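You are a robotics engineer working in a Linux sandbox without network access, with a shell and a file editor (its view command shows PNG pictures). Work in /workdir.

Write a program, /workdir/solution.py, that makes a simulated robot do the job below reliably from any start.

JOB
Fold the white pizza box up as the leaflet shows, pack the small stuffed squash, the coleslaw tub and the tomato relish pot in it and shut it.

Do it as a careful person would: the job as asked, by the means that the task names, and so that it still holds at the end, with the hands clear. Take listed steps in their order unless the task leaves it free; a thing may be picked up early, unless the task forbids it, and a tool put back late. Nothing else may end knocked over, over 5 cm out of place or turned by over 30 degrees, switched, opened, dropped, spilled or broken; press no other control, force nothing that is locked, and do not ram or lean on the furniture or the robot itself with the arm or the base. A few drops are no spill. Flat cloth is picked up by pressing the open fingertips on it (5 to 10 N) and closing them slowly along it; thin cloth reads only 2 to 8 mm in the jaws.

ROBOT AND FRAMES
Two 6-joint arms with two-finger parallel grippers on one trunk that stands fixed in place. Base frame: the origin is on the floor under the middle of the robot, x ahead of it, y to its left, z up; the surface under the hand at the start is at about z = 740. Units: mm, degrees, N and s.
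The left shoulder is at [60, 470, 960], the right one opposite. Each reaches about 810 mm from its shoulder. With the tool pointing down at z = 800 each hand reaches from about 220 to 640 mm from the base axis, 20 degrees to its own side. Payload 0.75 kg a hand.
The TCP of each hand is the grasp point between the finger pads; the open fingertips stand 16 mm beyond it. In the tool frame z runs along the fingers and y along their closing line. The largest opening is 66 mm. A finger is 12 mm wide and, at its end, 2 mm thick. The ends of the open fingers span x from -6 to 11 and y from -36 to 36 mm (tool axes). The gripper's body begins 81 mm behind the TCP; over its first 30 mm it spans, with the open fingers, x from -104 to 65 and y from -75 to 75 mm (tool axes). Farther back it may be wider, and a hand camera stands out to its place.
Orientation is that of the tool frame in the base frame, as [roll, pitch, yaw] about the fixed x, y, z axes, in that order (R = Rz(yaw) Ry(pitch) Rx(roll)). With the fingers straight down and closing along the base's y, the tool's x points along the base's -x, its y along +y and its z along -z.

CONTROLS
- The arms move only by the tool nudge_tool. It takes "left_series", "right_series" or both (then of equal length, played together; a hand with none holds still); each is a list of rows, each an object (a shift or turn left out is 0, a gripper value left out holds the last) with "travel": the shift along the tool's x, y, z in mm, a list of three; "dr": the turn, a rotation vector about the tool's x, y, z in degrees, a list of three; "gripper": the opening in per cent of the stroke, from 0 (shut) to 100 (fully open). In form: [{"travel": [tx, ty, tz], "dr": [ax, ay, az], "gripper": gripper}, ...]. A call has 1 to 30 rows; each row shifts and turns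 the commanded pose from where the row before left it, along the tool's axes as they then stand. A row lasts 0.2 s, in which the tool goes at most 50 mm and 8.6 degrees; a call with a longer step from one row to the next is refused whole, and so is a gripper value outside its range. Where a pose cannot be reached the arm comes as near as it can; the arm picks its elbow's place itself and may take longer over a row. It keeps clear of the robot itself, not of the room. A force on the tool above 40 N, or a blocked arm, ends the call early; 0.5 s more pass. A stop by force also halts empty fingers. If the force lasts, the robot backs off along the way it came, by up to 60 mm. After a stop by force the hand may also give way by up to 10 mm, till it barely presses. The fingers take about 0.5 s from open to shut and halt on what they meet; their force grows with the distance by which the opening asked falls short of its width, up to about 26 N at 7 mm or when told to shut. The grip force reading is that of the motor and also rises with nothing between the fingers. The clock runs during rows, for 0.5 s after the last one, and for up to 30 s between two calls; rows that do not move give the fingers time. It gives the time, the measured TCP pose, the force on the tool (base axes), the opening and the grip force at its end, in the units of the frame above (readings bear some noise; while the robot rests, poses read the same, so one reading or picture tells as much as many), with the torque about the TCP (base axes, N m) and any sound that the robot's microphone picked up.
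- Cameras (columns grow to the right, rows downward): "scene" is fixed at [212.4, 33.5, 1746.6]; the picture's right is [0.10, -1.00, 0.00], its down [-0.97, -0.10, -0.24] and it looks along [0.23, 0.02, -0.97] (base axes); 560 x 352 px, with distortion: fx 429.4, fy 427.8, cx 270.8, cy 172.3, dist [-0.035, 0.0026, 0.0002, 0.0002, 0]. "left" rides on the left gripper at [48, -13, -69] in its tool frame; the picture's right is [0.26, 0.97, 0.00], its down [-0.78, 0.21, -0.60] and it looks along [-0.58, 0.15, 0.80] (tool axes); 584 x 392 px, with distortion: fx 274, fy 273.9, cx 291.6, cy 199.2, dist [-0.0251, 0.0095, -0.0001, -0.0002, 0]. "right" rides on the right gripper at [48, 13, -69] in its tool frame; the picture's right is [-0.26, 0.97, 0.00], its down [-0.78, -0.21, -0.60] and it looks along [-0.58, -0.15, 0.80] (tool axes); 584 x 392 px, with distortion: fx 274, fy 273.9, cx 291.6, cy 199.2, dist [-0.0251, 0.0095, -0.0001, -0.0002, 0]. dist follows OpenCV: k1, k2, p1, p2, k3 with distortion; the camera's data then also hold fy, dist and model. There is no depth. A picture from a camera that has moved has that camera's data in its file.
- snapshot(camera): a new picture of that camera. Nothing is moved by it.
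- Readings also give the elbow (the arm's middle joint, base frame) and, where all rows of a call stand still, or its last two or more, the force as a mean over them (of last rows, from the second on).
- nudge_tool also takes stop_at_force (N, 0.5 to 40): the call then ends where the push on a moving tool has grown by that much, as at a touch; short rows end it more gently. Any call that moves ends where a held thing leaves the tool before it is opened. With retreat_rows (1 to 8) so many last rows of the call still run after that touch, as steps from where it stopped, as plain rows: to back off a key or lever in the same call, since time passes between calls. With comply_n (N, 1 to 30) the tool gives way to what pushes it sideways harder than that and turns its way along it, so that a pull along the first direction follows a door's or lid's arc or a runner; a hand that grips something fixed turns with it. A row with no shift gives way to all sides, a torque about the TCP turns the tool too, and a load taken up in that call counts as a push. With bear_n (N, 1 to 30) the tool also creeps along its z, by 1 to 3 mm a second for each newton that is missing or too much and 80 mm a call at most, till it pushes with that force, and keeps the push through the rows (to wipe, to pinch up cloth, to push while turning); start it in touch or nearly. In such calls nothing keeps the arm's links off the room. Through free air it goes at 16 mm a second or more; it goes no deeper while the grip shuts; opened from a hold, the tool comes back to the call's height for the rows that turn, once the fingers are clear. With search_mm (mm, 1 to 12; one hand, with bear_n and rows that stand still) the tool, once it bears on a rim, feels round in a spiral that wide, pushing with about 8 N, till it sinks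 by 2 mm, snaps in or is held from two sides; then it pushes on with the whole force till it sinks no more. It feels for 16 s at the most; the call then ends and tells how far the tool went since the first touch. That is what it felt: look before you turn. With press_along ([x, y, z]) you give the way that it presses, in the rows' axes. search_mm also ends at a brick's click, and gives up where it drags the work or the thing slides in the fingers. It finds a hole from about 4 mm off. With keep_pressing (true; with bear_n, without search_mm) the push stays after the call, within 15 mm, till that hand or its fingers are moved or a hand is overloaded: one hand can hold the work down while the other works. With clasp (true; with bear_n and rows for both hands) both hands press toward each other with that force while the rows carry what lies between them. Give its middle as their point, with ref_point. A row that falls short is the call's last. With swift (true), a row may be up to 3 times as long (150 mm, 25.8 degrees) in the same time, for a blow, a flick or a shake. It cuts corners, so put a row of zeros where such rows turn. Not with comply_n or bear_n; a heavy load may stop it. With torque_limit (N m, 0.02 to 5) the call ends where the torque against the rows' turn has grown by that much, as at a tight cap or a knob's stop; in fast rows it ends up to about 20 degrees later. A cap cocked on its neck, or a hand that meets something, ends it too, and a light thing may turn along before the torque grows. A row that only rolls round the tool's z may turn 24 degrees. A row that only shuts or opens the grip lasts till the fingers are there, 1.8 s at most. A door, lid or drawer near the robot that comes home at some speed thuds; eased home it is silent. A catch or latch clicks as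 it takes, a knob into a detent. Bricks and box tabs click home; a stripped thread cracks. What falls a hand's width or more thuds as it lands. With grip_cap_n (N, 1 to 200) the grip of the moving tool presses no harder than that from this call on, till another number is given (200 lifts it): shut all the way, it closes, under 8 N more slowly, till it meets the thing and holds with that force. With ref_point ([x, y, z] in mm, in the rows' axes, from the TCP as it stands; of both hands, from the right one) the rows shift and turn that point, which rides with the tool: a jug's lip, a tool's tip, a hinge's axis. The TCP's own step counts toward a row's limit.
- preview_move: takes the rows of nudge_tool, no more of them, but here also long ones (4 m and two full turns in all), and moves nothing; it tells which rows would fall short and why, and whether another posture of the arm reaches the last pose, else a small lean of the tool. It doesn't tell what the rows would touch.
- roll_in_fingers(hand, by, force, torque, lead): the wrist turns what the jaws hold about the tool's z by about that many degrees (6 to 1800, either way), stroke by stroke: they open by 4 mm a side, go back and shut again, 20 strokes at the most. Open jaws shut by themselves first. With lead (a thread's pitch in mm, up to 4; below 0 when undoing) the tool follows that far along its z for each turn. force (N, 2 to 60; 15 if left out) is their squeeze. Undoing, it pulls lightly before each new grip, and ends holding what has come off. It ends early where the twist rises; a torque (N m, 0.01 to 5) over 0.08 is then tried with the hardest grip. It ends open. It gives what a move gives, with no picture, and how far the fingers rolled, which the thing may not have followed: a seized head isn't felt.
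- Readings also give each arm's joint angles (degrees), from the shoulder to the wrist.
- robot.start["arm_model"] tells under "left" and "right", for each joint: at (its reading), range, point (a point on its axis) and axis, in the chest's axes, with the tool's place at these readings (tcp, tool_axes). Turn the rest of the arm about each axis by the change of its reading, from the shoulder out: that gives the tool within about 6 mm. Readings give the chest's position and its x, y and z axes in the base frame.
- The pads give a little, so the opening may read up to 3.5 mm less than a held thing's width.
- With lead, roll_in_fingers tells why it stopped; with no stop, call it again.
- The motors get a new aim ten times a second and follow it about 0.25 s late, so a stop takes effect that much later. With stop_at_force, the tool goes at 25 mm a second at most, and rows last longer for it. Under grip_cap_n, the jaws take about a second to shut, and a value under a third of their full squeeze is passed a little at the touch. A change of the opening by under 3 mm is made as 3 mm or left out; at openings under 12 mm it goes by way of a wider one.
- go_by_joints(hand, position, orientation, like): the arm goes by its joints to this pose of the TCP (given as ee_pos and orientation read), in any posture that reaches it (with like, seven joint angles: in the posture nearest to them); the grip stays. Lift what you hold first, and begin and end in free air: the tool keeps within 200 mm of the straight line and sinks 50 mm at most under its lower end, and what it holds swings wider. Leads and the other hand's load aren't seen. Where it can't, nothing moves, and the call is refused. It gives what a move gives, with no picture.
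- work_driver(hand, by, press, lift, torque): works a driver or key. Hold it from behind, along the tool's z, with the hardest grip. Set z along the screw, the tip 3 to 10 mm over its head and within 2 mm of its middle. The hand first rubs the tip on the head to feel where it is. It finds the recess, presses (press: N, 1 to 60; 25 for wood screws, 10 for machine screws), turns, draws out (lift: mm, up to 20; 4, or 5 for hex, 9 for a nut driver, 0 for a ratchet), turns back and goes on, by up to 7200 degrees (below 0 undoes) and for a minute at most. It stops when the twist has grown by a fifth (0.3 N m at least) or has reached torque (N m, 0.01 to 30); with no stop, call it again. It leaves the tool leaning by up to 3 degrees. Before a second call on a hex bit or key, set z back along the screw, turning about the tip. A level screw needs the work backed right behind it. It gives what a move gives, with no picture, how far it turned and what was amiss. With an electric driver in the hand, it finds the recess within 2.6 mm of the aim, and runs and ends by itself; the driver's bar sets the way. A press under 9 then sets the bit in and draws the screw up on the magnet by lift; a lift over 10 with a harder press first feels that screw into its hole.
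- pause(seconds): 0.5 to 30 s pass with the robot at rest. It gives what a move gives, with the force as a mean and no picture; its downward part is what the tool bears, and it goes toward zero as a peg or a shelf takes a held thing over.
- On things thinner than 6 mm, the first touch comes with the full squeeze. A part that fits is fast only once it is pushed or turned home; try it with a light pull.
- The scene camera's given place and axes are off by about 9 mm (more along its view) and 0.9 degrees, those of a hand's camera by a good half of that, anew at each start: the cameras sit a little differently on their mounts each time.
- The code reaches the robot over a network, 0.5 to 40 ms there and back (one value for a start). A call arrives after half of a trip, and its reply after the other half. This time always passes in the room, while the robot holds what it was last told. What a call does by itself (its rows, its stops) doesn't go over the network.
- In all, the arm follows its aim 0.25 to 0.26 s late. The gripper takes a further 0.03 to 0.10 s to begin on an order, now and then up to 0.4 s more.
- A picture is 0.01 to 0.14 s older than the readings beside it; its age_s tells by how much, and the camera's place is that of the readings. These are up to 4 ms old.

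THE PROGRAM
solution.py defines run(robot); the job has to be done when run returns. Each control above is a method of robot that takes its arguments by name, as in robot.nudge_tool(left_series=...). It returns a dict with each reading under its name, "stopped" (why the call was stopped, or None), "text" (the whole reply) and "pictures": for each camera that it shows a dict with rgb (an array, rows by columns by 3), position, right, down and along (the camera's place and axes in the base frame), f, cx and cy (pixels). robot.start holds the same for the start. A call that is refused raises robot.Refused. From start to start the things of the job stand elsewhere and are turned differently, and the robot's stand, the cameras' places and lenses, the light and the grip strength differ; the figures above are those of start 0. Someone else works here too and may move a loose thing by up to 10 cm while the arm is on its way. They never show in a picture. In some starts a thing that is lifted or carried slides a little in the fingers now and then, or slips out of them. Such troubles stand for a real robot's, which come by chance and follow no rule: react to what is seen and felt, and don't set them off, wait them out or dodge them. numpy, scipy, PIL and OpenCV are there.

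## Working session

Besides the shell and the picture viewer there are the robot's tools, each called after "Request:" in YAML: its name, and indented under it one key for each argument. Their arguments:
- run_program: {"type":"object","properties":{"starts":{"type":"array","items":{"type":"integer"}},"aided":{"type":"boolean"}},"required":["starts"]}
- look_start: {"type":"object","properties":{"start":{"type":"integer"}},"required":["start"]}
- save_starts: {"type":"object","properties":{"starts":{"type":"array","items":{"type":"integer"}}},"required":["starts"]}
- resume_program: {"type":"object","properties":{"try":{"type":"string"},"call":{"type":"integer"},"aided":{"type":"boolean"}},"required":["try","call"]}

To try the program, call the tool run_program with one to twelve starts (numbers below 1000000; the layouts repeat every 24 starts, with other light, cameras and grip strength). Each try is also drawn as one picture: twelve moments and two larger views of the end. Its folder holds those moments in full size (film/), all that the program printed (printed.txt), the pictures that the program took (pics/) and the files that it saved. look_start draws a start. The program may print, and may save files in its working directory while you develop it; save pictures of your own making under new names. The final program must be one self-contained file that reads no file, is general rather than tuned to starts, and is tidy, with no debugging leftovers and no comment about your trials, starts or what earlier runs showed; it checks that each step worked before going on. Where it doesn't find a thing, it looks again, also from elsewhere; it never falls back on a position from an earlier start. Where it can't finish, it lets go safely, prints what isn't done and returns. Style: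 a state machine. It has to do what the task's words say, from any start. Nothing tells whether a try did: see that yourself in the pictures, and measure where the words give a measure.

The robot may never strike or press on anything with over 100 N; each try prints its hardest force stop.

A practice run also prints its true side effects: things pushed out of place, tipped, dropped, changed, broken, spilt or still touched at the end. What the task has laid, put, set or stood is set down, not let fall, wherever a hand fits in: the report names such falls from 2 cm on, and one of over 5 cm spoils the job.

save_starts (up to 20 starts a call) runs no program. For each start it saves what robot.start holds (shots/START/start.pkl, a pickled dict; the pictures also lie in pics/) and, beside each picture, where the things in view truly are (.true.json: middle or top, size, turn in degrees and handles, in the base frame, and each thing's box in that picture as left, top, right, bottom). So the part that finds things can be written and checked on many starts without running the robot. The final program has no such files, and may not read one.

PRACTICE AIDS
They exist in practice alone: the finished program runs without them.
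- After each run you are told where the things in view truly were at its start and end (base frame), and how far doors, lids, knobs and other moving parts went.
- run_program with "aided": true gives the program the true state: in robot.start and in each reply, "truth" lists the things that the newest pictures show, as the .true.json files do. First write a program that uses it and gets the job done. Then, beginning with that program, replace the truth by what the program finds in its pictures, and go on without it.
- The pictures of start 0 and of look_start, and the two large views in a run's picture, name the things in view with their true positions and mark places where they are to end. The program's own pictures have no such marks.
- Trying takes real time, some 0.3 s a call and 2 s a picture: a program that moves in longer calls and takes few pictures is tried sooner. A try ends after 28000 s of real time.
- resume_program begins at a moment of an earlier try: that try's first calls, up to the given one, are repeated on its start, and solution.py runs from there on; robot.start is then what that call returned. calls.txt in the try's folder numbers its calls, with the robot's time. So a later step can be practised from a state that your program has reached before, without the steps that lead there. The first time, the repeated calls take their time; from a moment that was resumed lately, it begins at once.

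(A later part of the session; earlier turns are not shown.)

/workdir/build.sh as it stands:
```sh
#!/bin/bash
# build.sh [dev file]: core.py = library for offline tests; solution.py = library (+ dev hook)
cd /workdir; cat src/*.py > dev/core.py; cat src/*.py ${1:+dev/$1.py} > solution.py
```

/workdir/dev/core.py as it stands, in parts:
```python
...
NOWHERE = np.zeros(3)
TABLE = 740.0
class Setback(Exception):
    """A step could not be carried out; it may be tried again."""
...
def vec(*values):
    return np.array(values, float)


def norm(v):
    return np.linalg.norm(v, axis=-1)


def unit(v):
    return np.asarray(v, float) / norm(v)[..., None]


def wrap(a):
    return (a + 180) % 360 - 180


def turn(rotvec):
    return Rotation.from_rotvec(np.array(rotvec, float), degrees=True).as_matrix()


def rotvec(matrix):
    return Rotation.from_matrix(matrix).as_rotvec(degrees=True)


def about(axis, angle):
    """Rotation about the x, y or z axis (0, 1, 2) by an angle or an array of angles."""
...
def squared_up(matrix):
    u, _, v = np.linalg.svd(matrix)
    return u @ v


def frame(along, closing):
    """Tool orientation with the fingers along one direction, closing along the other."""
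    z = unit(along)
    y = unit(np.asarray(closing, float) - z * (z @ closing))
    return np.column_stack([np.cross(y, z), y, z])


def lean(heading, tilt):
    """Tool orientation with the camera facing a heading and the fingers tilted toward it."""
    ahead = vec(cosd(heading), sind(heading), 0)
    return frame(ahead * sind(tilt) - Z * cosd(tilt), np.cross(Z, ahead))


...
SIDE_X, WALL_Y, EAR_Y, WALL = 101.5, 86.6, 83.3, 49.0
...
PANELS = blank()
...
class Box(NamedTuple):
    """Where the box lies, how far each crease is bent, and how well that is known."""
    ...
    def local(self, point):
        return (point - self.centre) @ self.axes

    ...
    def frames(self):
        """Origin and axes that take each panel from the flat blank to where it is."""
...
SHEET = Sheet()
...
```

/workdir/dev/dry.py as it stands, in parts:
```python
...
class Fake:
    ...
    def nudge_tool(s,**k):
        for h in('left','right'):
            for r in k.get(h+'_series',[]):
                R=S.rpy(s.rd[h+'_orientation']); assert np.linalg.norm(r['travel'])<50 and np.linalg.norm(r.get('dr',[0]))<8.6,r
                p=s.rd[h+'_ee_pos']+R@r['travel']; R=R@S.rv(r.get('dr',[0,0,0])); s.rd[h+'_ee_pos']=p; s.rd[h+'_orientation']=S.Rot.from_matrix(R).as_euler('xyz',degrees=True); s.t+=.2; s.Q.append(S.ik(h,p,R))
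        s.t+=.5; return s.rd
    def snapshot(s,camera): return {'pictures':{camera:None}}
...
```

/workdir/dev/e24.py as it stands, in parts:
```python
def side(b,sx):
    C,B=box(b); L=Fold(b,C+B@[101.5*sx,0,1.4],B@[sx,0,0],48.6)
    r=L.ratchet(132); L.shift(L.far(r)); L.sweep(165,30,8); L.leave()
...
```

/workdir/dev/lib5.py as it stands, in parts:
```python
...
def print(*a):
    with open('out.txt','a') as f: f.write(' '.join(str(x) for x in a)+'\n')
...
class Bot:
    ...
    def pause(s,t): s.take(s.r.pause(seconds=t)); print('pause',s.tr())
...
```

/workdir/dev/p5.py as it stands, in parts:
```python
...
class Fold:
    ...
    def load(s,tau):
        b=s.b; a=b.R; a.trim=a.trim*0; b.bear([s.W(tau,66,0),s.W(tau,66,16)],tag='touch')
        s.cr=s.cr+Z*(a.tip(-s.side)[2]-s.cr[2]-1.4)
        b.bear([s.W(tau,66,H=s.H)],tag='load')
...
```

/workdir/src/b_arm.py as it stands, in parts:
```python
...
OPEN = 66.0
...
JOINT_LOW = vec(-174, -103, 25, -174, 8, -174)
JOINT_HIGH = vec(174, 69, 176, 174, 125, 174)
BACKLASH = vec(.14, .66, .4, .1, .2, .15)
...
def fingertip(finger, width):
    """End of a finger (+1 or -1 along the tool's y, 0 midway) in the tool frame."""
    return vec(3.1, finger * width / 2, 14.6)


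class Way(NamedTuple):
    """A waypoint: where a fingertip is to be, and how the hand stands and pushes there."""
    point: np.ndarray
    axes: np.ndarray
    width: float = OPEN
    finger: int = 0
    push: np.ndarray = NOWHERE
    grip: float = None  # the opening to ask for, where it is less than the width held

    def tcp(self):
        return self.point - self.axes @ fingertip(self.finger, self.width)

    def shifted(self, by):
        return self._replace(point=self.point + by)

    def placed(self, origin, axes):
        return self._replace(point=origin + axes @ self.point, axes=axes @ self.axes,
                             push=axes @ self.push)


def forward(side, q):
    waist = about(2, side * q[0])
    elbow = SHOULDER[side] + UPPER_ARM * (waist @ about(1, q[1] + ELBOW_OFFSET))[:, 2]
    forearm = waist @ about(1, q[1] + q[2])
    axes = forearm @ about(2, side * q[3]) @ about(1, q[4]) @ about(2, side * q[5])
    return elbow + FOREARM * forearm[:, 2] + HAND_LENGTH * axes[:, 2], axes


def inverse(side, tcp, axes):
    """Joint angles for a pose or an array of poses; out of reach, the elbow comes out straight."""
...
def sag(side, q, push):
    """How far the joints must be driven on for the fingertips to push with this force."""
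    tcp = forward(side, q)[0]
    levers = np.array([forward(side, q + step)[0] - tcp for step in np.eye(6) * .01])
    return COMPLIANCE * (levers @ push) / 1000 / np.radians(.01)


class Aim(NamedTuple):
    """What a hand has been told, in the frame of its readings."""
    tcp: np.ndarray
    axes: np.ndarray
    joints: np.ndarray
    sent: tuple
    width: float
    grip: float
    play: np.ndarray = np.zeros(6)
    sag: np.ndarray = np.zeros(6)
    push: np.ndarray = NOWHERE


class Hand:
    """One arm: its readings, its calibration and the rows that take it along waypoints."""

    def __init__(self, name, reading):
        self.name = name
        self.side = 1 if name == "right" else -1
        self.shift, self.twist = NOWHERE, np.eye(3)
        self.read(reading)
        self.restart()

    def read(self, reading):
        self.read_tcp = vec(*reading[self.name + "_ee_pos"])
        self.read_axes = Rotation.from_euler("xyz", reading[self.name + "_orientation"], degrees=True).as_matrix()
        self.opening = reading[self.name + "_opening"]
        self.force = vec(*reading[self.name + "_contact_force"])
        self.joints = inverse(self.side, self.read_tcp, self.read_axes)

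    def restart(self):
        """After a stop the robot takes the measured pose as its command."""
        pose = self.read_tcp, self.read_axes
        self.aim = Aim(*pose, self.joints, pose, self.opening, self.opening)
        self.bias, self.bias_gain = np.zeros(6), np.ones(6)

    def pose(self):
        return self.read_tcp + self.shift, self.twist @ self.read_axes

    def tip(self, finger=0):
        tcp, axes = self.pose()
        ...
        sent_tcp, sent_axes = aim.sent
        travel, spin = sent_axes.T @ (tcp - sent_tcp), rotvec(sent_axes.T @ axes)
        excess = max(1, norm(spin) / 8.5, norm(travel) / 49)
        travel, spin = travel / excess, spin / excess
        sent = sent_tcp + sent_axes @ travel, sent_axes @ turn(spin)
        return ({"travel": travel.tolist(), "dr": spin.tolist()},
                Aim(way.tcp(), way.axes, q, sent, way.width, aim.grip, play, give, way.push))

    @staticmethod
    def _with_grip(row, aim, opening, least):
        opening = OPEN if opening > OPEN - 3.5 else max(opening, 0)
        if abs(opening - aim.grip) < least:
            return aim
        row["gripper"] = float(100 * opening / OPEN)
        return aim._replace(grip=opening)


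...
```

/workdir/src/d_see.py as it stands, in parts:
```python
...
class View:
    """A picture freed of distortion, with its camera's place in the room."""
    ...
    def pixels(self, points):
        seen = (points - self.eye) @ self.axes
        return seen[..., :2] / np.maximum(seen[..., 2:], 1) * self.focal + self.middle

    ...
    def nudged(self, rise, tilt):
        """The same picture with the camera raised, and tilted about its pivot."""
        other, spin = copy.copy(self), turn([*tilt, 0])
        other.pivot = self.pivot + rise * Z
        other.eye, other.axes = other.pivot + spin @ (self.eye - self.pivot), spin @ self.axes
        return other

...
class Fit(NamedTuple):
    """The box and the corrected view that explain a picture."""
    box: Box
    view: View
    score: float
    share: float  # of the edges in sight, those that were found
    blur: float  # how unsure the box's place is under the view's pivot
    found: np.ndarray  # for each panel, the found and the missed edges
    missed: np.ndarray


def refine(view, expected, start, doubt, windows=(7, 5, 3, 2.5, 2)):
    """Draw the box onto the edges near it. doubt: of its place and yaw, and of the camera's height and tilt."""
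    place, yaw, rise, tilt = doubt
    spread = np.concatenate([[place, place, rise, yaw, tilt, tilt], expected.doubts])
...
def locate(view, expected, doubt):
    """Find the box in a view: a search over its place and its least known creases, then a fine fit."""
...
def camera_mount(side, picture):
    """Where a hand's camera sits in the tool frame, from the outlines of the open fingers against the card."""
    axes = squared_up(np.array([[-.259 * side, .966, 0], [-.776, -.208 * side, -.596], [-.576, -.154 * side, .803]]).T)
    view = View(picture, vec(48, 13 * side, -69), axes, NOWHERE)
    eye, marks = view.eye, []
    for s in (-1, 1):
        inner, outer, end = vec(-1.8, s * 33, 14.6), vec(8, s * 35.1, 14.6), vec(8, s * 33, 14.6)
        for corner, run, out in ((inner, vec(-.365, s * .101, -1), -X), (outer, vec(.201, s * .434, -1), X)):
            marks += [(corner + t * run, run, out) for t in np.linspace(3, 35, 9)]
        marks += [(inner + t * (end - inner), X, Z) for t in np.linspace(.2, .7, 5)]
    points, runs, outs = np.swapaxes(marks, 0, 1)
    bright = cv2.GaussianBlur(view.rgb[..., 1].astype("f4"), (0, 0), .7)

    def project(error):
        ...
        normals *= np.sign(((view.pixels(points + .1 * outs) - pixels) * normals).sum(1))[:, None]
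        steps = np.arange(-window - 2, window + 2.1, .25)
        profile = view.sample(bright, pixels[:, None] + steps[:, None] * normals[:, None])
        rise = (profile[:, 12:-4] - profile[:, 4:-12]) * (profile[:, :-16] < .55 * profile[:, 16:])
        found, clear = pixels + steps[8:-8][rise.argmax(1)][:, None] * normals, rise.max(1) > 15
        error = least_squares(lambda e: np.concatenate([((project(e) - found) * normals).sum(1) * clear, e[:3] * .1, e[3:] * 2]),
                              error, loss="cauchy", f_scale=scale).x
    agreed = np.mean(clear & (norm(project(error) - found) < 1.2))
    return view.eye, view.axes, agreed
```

```bash
cd /workdir; df -h . | tail -1
python3 - <<'E'
p='src/b_arm.py'; s=open(p).read()
a=s.index('class Aim(NamedTuple)'); 
s=s[:a]+'''class Aim(NamedTuple):
    """What a hand has been told."""
    joints: np.ndarray
    sent: tuple
    width: float
    grip: float
    play: np.ndarray = np.zeros(6)
    sag: np.ndarray = np.zeros(6)
    push: np.ndarray = NOWHERE


class Hand:
    """One arm: its readings, its calibration and the rows that take it along waypoints."""

    def __init__(self, name, reading):
        self.name = name
        self.side = 1 if name == "right" else -1
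        self.camera = nominal_mount(self.side)
        self.offsets, self.shift = np.zeros(6), NOWHERE
        self.rise, self.twist = 0, np.eye(3)  # what the last picture or touch adds to the calibration
        self.read(reading)
        self.restart()

    def read(self, reading):
        self.reading = (vec(*reading[self.name + "_ee_pos"]),
                        Rotation.from_euler("xyz", reading[self.name + "_orientation"], degrees=True).as_matrix())
        self.opening = reading[self.name + "_opening"]
        self.force = vec(*reading[self.name + "_contact_force"])
        self.joints = inverse(self.side, *self.reading)

    def restart(self):
        """After a stop the robot takes the measured pose as its command."""
        self.aim = Aim(self.joints, self.reading, self.opening, self.opening)
        self.bias, self.bias_gain = np.zeros(6), np.ones(6)

    def pose(self, joints=None):
        tcp, axes = forward(self.side, (self.joints if joints is None else joints) + self.offsets)
        return tcp + self.shift + self.rise * Z, self.twist @ axes

    def solve(self, tcp, axes):
        return inverse(self.side, tcp - self.shift - self.rise * Z, self.twist.T @ axes) - self.offsets

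    def tip(self, finger=0):
        tcp, axes = self.pose()
        return tcp + axes @ fingertip(finger, self.opening)

    def here(self):
        """The present aim as a waypoint."""
        tcp, axes = self.pose(self.aim.joints)
        return Way(tcp + axes @ fingertip(0, self.aim.width), axes, self.aim.width,
                   grip=self.aim.grip if self.aim.grip < self.aim.width - 3 else None)

    def learn_bias(self):
        """At rest in free air, what the joints fall short by is added to later commands."""
        if norm(self.force) < 9:
            taken_up = np.abs(self.aim.play) > .95 * BACKLASH
            self.bias = self.bias + taken_up * self.bias_gain * (self.aim.joints - self.joints)
            self.bias_gain = np.where(taken_up, .6, self.bias_gain)

    def settle(self, push):
        """Take the pose that the hand has got to as its aim, and what it was told beyond that as this push."""
        self.aim = self.aim._replace(joints=self.joints, push=push, sag=sag(self.side, self.joints, push))
        self.bias = inverse(self.side, *self.aim.sent) - self.joints - self.aim.play - self.aim.sag

    def rows(self, ways, step, swing):
        """Rows for the waypoints, each with the aim that holds after it."""
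        aim, due, rows = self.aim, self.aim.grip, []
        for way in ways:
            start, (tcp, axes) = aim, self.pose(aim.joints)
            spin, point = rotvec(axes.T @ way.axes), tcp + axes @ fingertip(way.finger, aim.width)
            loaded = np.any(way.push) or np.any(aim.push)
            count = max(norm(way.tcp() - tcp) / step, norm(spin) / swing, norm(way.push - aim.push) / 7,
                        abs(way.width - aim.width) / (11 if loaded else OPEN), 1)
            count = int(np.ceil(count - 1e-6))
            for u in np.arange(1, count + 1) / count:
                target = Way(point + u * (way.point - point), axes @ turn(spin * u),
                             start.width + u * (way.width - start.width), way.finger,
                             (1 - u) * start.push + u * way.push)
                row, aim = self._row(aim, target)
                aim = self._with_grip(row, aim, due if way.grip is None else way.grip, 3)
                due = target.width if way.grip is None else way.grip
                rows.append((row, aim))
        row = {"travel": [0, 0, 0]}
        aim = self._with_grip(row, aim, due, 2)
        return rows + [(row, aim)] * ("gripper" in row)

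    def _row(self, aim, way):
        """One row, with the joints' play and sag under the push added to the command."""
        q = self.solve(way.tcp(), way.axes)
        beyond = np.maximum(JOINT_LOW - q, q - JOINT_HIGH)
        if np.any((beyond > 0) & (beyond > np.maximum(JOINT_LOW - aim.joints, aim.joints - JOINT_HIGH) + .2)):
            raise Setback(f"the {self.name} arm does not reach there")
        give = sag(self.side, q, way.push) if np.any(way.push) else np.zeros(6)
        play = np.clip(aim.play + 1.5 * (q - aim.joints), -BACKLASH, BACKLASH)
        play = np.clip(play + 1.5 * (give - aim.sag), -BACKLASH, BACKLASH)
        tcp, axes = forward(self.side, q + give + play + self.bias)
        sent_tcp, sent_axes = aim.sent
        travel, spin = sent_axes.T @ (tcp - sent_tcp), rotvec(sent_axes.T @ axes)
        excess = max(1, norm(spin) / 8.5, norm(travel) / 49)
        travel, spin = travel / excess, spin / excess
        sent = sent_tcp + sent_axes @ travel, sent_axes @ turn(spin)
        return {"travel": travel.tolist(), "dr": spin.tolist()}, Aim(q, sent, way.width, aim.grip, play, give, way.push)

    @staticmethod
    def _with_grip(row, aim, opening, least):
        opening = OPEN if opening > OPEN - 3.5 else max(opening, 0)
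        if abs(opening - aim.grip) < least:
            return aim
        row["gripper"] = float(100 * opening / OPEN)
        return aim._replace(grip=opening)


class Body:
    """Both hands and the robot's calls."""

    def __init__(self, robot):
        self.robot = robot
        self.left, self.right = Hand("left", robot.start), Hand("right", robot.start)
        self.hands = {-1: self.left, 1: self.right}
        self.heard = ""

    def _take(self, reply):
        for hand in self.hands.values():
            hand.read(reply)
        self.heard += "".join(line for line in reply["text"].splitlines() if line.startswith("heard"))

    def wait(self, seconds):
        self._take(self.robot.pause(seconds=seconds))

    def picture(self, camera):
        return self.robot.snapshot(camera=camera)["pictures"][camera]

    def go(self, paths, step=35, swing=8, free=False, **options):
        """Take each hand along its waypoints; tells whether the move ran to its end."""
        series = {hand: hand.rows(ways, step, swing) for hand, ways in paths.items()}
        length = max(map(len, series.values()))
        for rows in series.values():
            rows += [({"travel": [0, 0, 0]}, rows[-1][1])] * (length - len(rows))
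        for first in range(0, length, 30):
            parts = {hand: rows[first:first + 30] for hand, rows in series.items()}
            reply = self.robot.nudge_tool(**{hand.name + "_series": [row for row, _ in rows]
                                             for hand, rows in parts.items()}, **options)
            self._take(reply)
            for hand, rows in parts.items():
                hand.aim = rows[-1][1]
            fell_short = "out of reach" in reply["text"]
            if reply["stopped"] or fell_short:
                for hand in parts:
                    hand.restart()
                if fell_short:
                    raise Setback("a move fell short")
                return False
        if free:
            for hand in series:
                hand.learn_bias()
        return True

    def move(self, hand, ways, **options):
        return self.go({hand: ways}, **options)

    def bear(self, hand, ways, each=3, **options):
        """Waypoints under load, a few to a call, with the robot keeping up the downward push."""
        for first in range(0, len(ways), each):
            part = ways[first:first + each]
            press = -part[-1].push[2]
            keep = {"bear_n": float(press - 4), "press_along": (-part[len(part) // 2].axes[2]).tolist()}
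            if not self.move(hand, part, swing=6, **(keep if press >= 18 and hand.aim.push[2] < -12 else {}), **options):
                return False
        return True

    def glide(self, hand, ways, **options):
        """A move through free air, which nothing should stop."""
        if not self.move(hand, ways, free=True, **options):
            raise Setback(f"the {hand.name} hand met something")

    def home_in(self, hand, ways, within=1.5):
        """Glide along the waypoints and take out what the hand then stands beside the last one."""
        self.glide(hand, ways)
        for _ in range(2):
            if norm((hand.pose()[0] - ways[-1].tcp()) * [1, 1, .5]) > within and norm(hand.force) < 9:
                hand.bias = hand.bias + .8 * (hand.aim.joints - hand.joints)
                self.move(hand, ways[-1:])

    def route(self, hand, way, height):
        """Waypoints up to a height above the table, over by the joints, and down to the waypoint."""
        start = hand.here()
        ends = [w.shifted(Z * max(0, TABLE + height - w.point[2])) for w in (start, way)]
        first, last = (np.clip(hand.solve(w.tcp(), w.axes), JOINT_LOW + 1, JOINT_HIGH - 1) for w in ends)
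        ways = []
        for u in np.linspace(0, 1, int(np.abs(last - first).max() / 20) + 2):
            tcp, axes = hand.pose(first + u * (last - first))
            point = tcp + axes @ fingertip(0, 0)
            point[2] = max(point[2], min(ends[0].point[2], ends[1].point[2]) - 5)
            ways.append(start._replace(point=point, axes=axes))
        return ways + [way]

    def travel(self, hand, way, height=80):
        self.glide(hand, self.route(hand, way, height), step=45)

    def park(self, hands, height):
        """Draw hands back in front of their shoulders, clear of the work and of the scene camera's view."""
        spots = {hand: Way(vec(330, -540 * hand.side, 990), lean(0, 0)) for hand in hands}
        paths = {hand: self.route(hand, way, height) for hand, way in spots.items() if norm(hand.tip() - way.point) > 40}
        if paths and not self.go(paths, step=45, free=True):
            raise Setback("a hand met something")
'''
s=s.replace('''class Way(NamedTuple)''','''def nominal_mount(side):
    """Place and axes (right, down, along) of a hand's camera in the tool frame."""
    axes = np.array([[-.259 * side, .966, 0], [-.776, -.208 * side, -.596], [-.576, -.154 * side, .803]])
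    return vec(48, 13 * side, -69), squared_up(axes.T)


class Way(NamedTuple)''')
s=s.replace('''    def placed(self, origin, axes):
        return self._replace(point=origin + axes @ self.point, axes=axes @ self.axes,
                             push=axes @ self.push)
''','''    def placed(self, box):
        """This waypoint of the box's frame in the room."""
        return self._replace(point=box.at(*self.point), axes=box.axes @ self.axes, push=box.axes @ self.push)
''')
open(p,'w').write(s)
p='src/d_see.py'; s=open(p).read()
s=s.replace('''    axes = squared_up(np.array([[-.259 * side, .966, 0], [-.776, -.208 * side, -.596], [-.576, -.154 * side, .803]]).T)
    view = View(picture, vec(48, 13 * side, -69), axes, NOWHERE)
    eye, marks = view.eye, []
''','''    eye, axes = nominal_mount(side)
    view, marks = View(picture, eye, axes, NOWHERE), []
''')
s=s.replace("return view.eye, view.axes, agreed","return agreed, (view.eye, view.axes)")
s=s.replace('''    @staticmethod
    def sample(''','''    def carried(self, seen, known):
        """The same picture with the camera moved so that the box, as it was seen, lies where it is known to."""
        other = copy.copy(self)
        other.eye, other.pivot = known.at(*seen.local(self.eye)), known.at(*seen.local(self.pivot))
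        other.axes = known.axes @ seen.axes.T @ self.axes
        return other

    @staticmethod
    def sample(''')
s=s.replace('''    missed: np.ndarray

''','''    missed: np.ndarray

    def good(self):
        return self.share > .62 and self.score > 12

''')
open(p,'w').write(s)
E
cat > src/e_room.py <<'E'


# ---------------------------------------------------------------- the room

PLATFORM_FRONT, PLATFORM_TOP = 172.0, 842.0
HULL = np.array([(x, y * s, z) for x, y, z in [(3, 36, 15), (0, 49, -30), (0, 58, -55), (0, 76, -81), (40, 53, -81),
                                                (57, 10, -81), (-40, 53, -81), (-104, 35, -105), (-104, 35, -160),
                                                (70, 50, -160)] for s in (-1, 1)], float)


def outline_of(box):
    """Points along the panels' edges, in the box's own frame."""
    origins, axes = box._replace(centre=NOWHERE, yaw=0).frames()
    panel = SHEET.panel[::14]
    return origins[panel] + np.einsum("nij,nj->ni", axes[panel], SHEET.points[::14])


class Places(NamedTuple):
    """Many places for the box at once."""
    centres: np.ndarray
    yaws: np.ndarray

    @classmethod
    def of(cls, *boxes):
        return cls(np.array([box.centre for box in boxes]), vec(*(box.yaw for box in boxes)))

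    def at(self, points):
        return self.centres[:, None] + np.einsum("nij,kj->nki", about(2, self.yaws), points)


class Room:
    """A map of the table top: its edges, the tall leaflet and the low things on it."""

    CELL = 4
    CORNER = vec(0, -1100)
    SHAPE = 260, 460

    def __init__(self, box, scene, others=()):
        cells = self.CORNER + self.CELL * np.moveaxis(np.indices(self.SHAPE), 0, -1)
        cells = np.dstack([cells, np.full(self.SHAPE, TABLE)])
        card = np.zeros(self.SHAPE, "u1")
        for panel in PANELS:
            corners = np.array([box.at(*corner, 0)[:2] for corner in panel.outline])
            cv2.fillConvexPoly(card, np.int32((corners - self.CORNER) / self.CELL + .5)[:, ::-1], 1)
        card = self._morph(card, cv2.MORPH_DILATE, 20)
        clear = card.copy()
        for view in (scene, *others):
            steep = unit(view.eye - cells)[..., 2] > .35
            green = cv2.erode((view.green > .55).astype("f4") * (1 - view.hidden), np.ones((3, 3), "u1"))
            clear |= steep & (view.sample(green, view.pixels(cells)) > .5)
        clear = self._morph(self._morph(clear, cv2.MORPH_CLOSE, 20), cv2.MORPH_OPEN, 20)
        labels = cv2.connectedComponents(clear)[1]
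        table = self._hull(labels == np.bincount(labels[card > 0]).argmax())
        things = self._morph(table & (1 - clear), cv2.MORPH_OPEN, 28)
        white = (scene.sample(scene.channels[0], scene.pixels(cells)) < -np.log(110) / .3) & (things > 0)
        sheets = self._morph(self._morph(white.astype("u1"), cv2.MORPH_CLOSE, 20), cv2.MORPH_OPEN, 76)
        count, labels = cv2.connectedComponents(sheets)
        tall = np.zeros(self.SHAPE, "u1")
        for label in range(1, count):
            tall |= things & self._morph(self._hull(labels == label), cv2.MORPH_DILATE, 60)
        self.table, self.tall, self.low = -self._distance(table), self._distance(tall), self._distance(things & (1 - tall))

    def _morph(self, mask, operation, size):
        return cv2.morphologyEx(mask, operation, cv2.getStructuringElement(cv2.MORPH_ELLIPSE, (size // self.CELL,) * 2))

    def _hull(self, mask):
        return cv2.fillConvexPoly(np.zeros(self.SHAPE, "u1"), cv2.convexHull(cv2.findNonZero(mask.astype("u1"))), 1)

    def _distance(self, mask):
        """Distance from the marked cells, below zero among them."""
        outside, inside = (np.minimum(cv2.distanceTransform(m, cv2.DIST_L2, 5), 200) for m in (1 - mask, mask))
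        return self.CELL * (outside - inside)

    def read(self, layer, points):
        index = np.clip(((points[..., :2] - self.CORNER) / self.CELL + .5).astype(int), 0, np.subtract(self.SHAPE, 1))
        return layer[index[..., 0], index[..., 1]]

    def clearance(self, points, low=True):
        """How far points are from the robot's platform, from the leaflet, which leans back, and from low things."""
        height = points[..., 2] - TABLE
        room = np.minimum(np.maximum(points[..., 0] - PLATFORM_FRONT, 3 * (points[..., 2] - PLATFORM_TOP)),
                          self.read(self.tall, points) + .3 * height)
        return np.minimum(room, np.maximum(self.read(self.low, points), height - 50) + 10) if low else room

    def leeway(self, hand, ways, places, low=True):
        """For each place of the box, the mm that a hand has to spare along these waypoints of the box's frame."""
        tcps, axes = np.array([way.tcp() for way in ways]), np.array([way.axes for way in ways])
        q = hand.solve(places.at(tcps), about(2, places.yaws)[:, None] @ axes)
        spare = np.minimum(q - JOINT_LOW, JOINT_HIGH - q) * [3, 6, 1.7, 2, 2, 2]
        spare = spare.min((1, 2)) - 500 * (np.abs(np.diff(q, axis=1)).max((1, 2), initial=0) > 150)
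        hull = np.concatenate([way.tcp() + (HULL - np.outer(np.sign(HULL[:, 1]) * (HULL[:, 2] > -60), Y)
                                            * (OPEN - way.width) / 2) @ way.axes.T for way in ways])
        return np.minimum(spare, self.clearance(places.at(hull), low).min(1) + 8)

    def footing(self, points, places):
        """For each place of the box, how far within the table's edges these points of its frame lie."""
        return self.read(self.table, places.at(np.array(points, float))).min(1)

    def berth(self, box, places):
        """For each place, the mm that the box has to spare; it may overhang the table on the robot's side."""
        points = places.at(outline_of(box))
        overhang = np.maximum(self.read(self.table, points) + 50, 3 * (340 - points[..., 0]))
        floor = [(x * SIDE_X, y * WALL_Y, 0) for x in (-1, 1) for y in (-1, 1)]
        return np.minimum(np.minimum(self.clearance(points) + 5, overhang).min(1), self.footing(floor, places) + 40)
E
./build.sh; cd dev; cat > t4.py <<'E'
from t1 import *
import json
def room_for(st):
    s=pickle.load(open(f'../shots/{st}/start.pkl','rb')); b=json.load(open(f'../shots/{st}/pics/000_scene.true.json'))['things'][0]; p=s['pictures']['scene']
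    box=Box(vec(*b['centre'][:2],740),wrap(b['yaw']-180))
    v=View(p,vec(*p['position']),squared_up(np.array([p['right'],p['down'],p['along']]).T),vec(420,-150,740))
    f=locate(v,box,(15,2,10,1)); return s,box,f.view.carried(f.box,box)
def show(r):
    im=np.zeros(r.SHAPE+(3,),'u1'); im[r.table>0]=(90,160,90); im[r.low<0]=(200,120,40); im[r.tall<0]=(255,255,255); return im[::-1,::-1].copy()
if __name__=='__main__':
  ims=[]
  for st in (0,7,18,22):
    s,box,_=room_for(st); D=pickle.load(open(f'../runs/083_start{st}/data.pkl','rb')); p=D[0]['pic']
    v=View(p,vec(*p['position']),squared_up(np.array([p['right'],p['down'],p['along']]).T),vec(420,-150,740)); f=locate(v,box,(15,2,10,1)); sc=f.view.carried(f.box,box)
    O=[]
    for d in D:
        if d['tag'] in('r0','r1','r2','r3','l0','l2'):
            s=1 if d['cam']=='right' else -1; _,(e,a)=camera_mount(s,d['pic']); v=View(d['pic'],d['tcp']+d['axes']@e,d['axes']@a,d['tcp'])
            f=max((locate(v.nudged(0,(a,b)),box,(12,3,6,3)) for a in(-4,0,4) for b in(-4,0,4)),key=lambda f:f.score); O.append(f.view.carried(f.box,box))
    t0=time.time(); ims+=[show(Room(box,sc)),show(Room(box,sc,O))]; print(time.time()-t0)
  cv2.imwrite('../v/m.png',np.vstack([np.hstack(ims[i:i+2]) for i in range(0,8,2)])[...,::-1])
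E
python3 t4.py
```

```text
/dev/vda        252G  2.2G   79G   3% /
0.08836507797241211
0.08085918426513672
0.07236456871032715
0.07979178428649902
```

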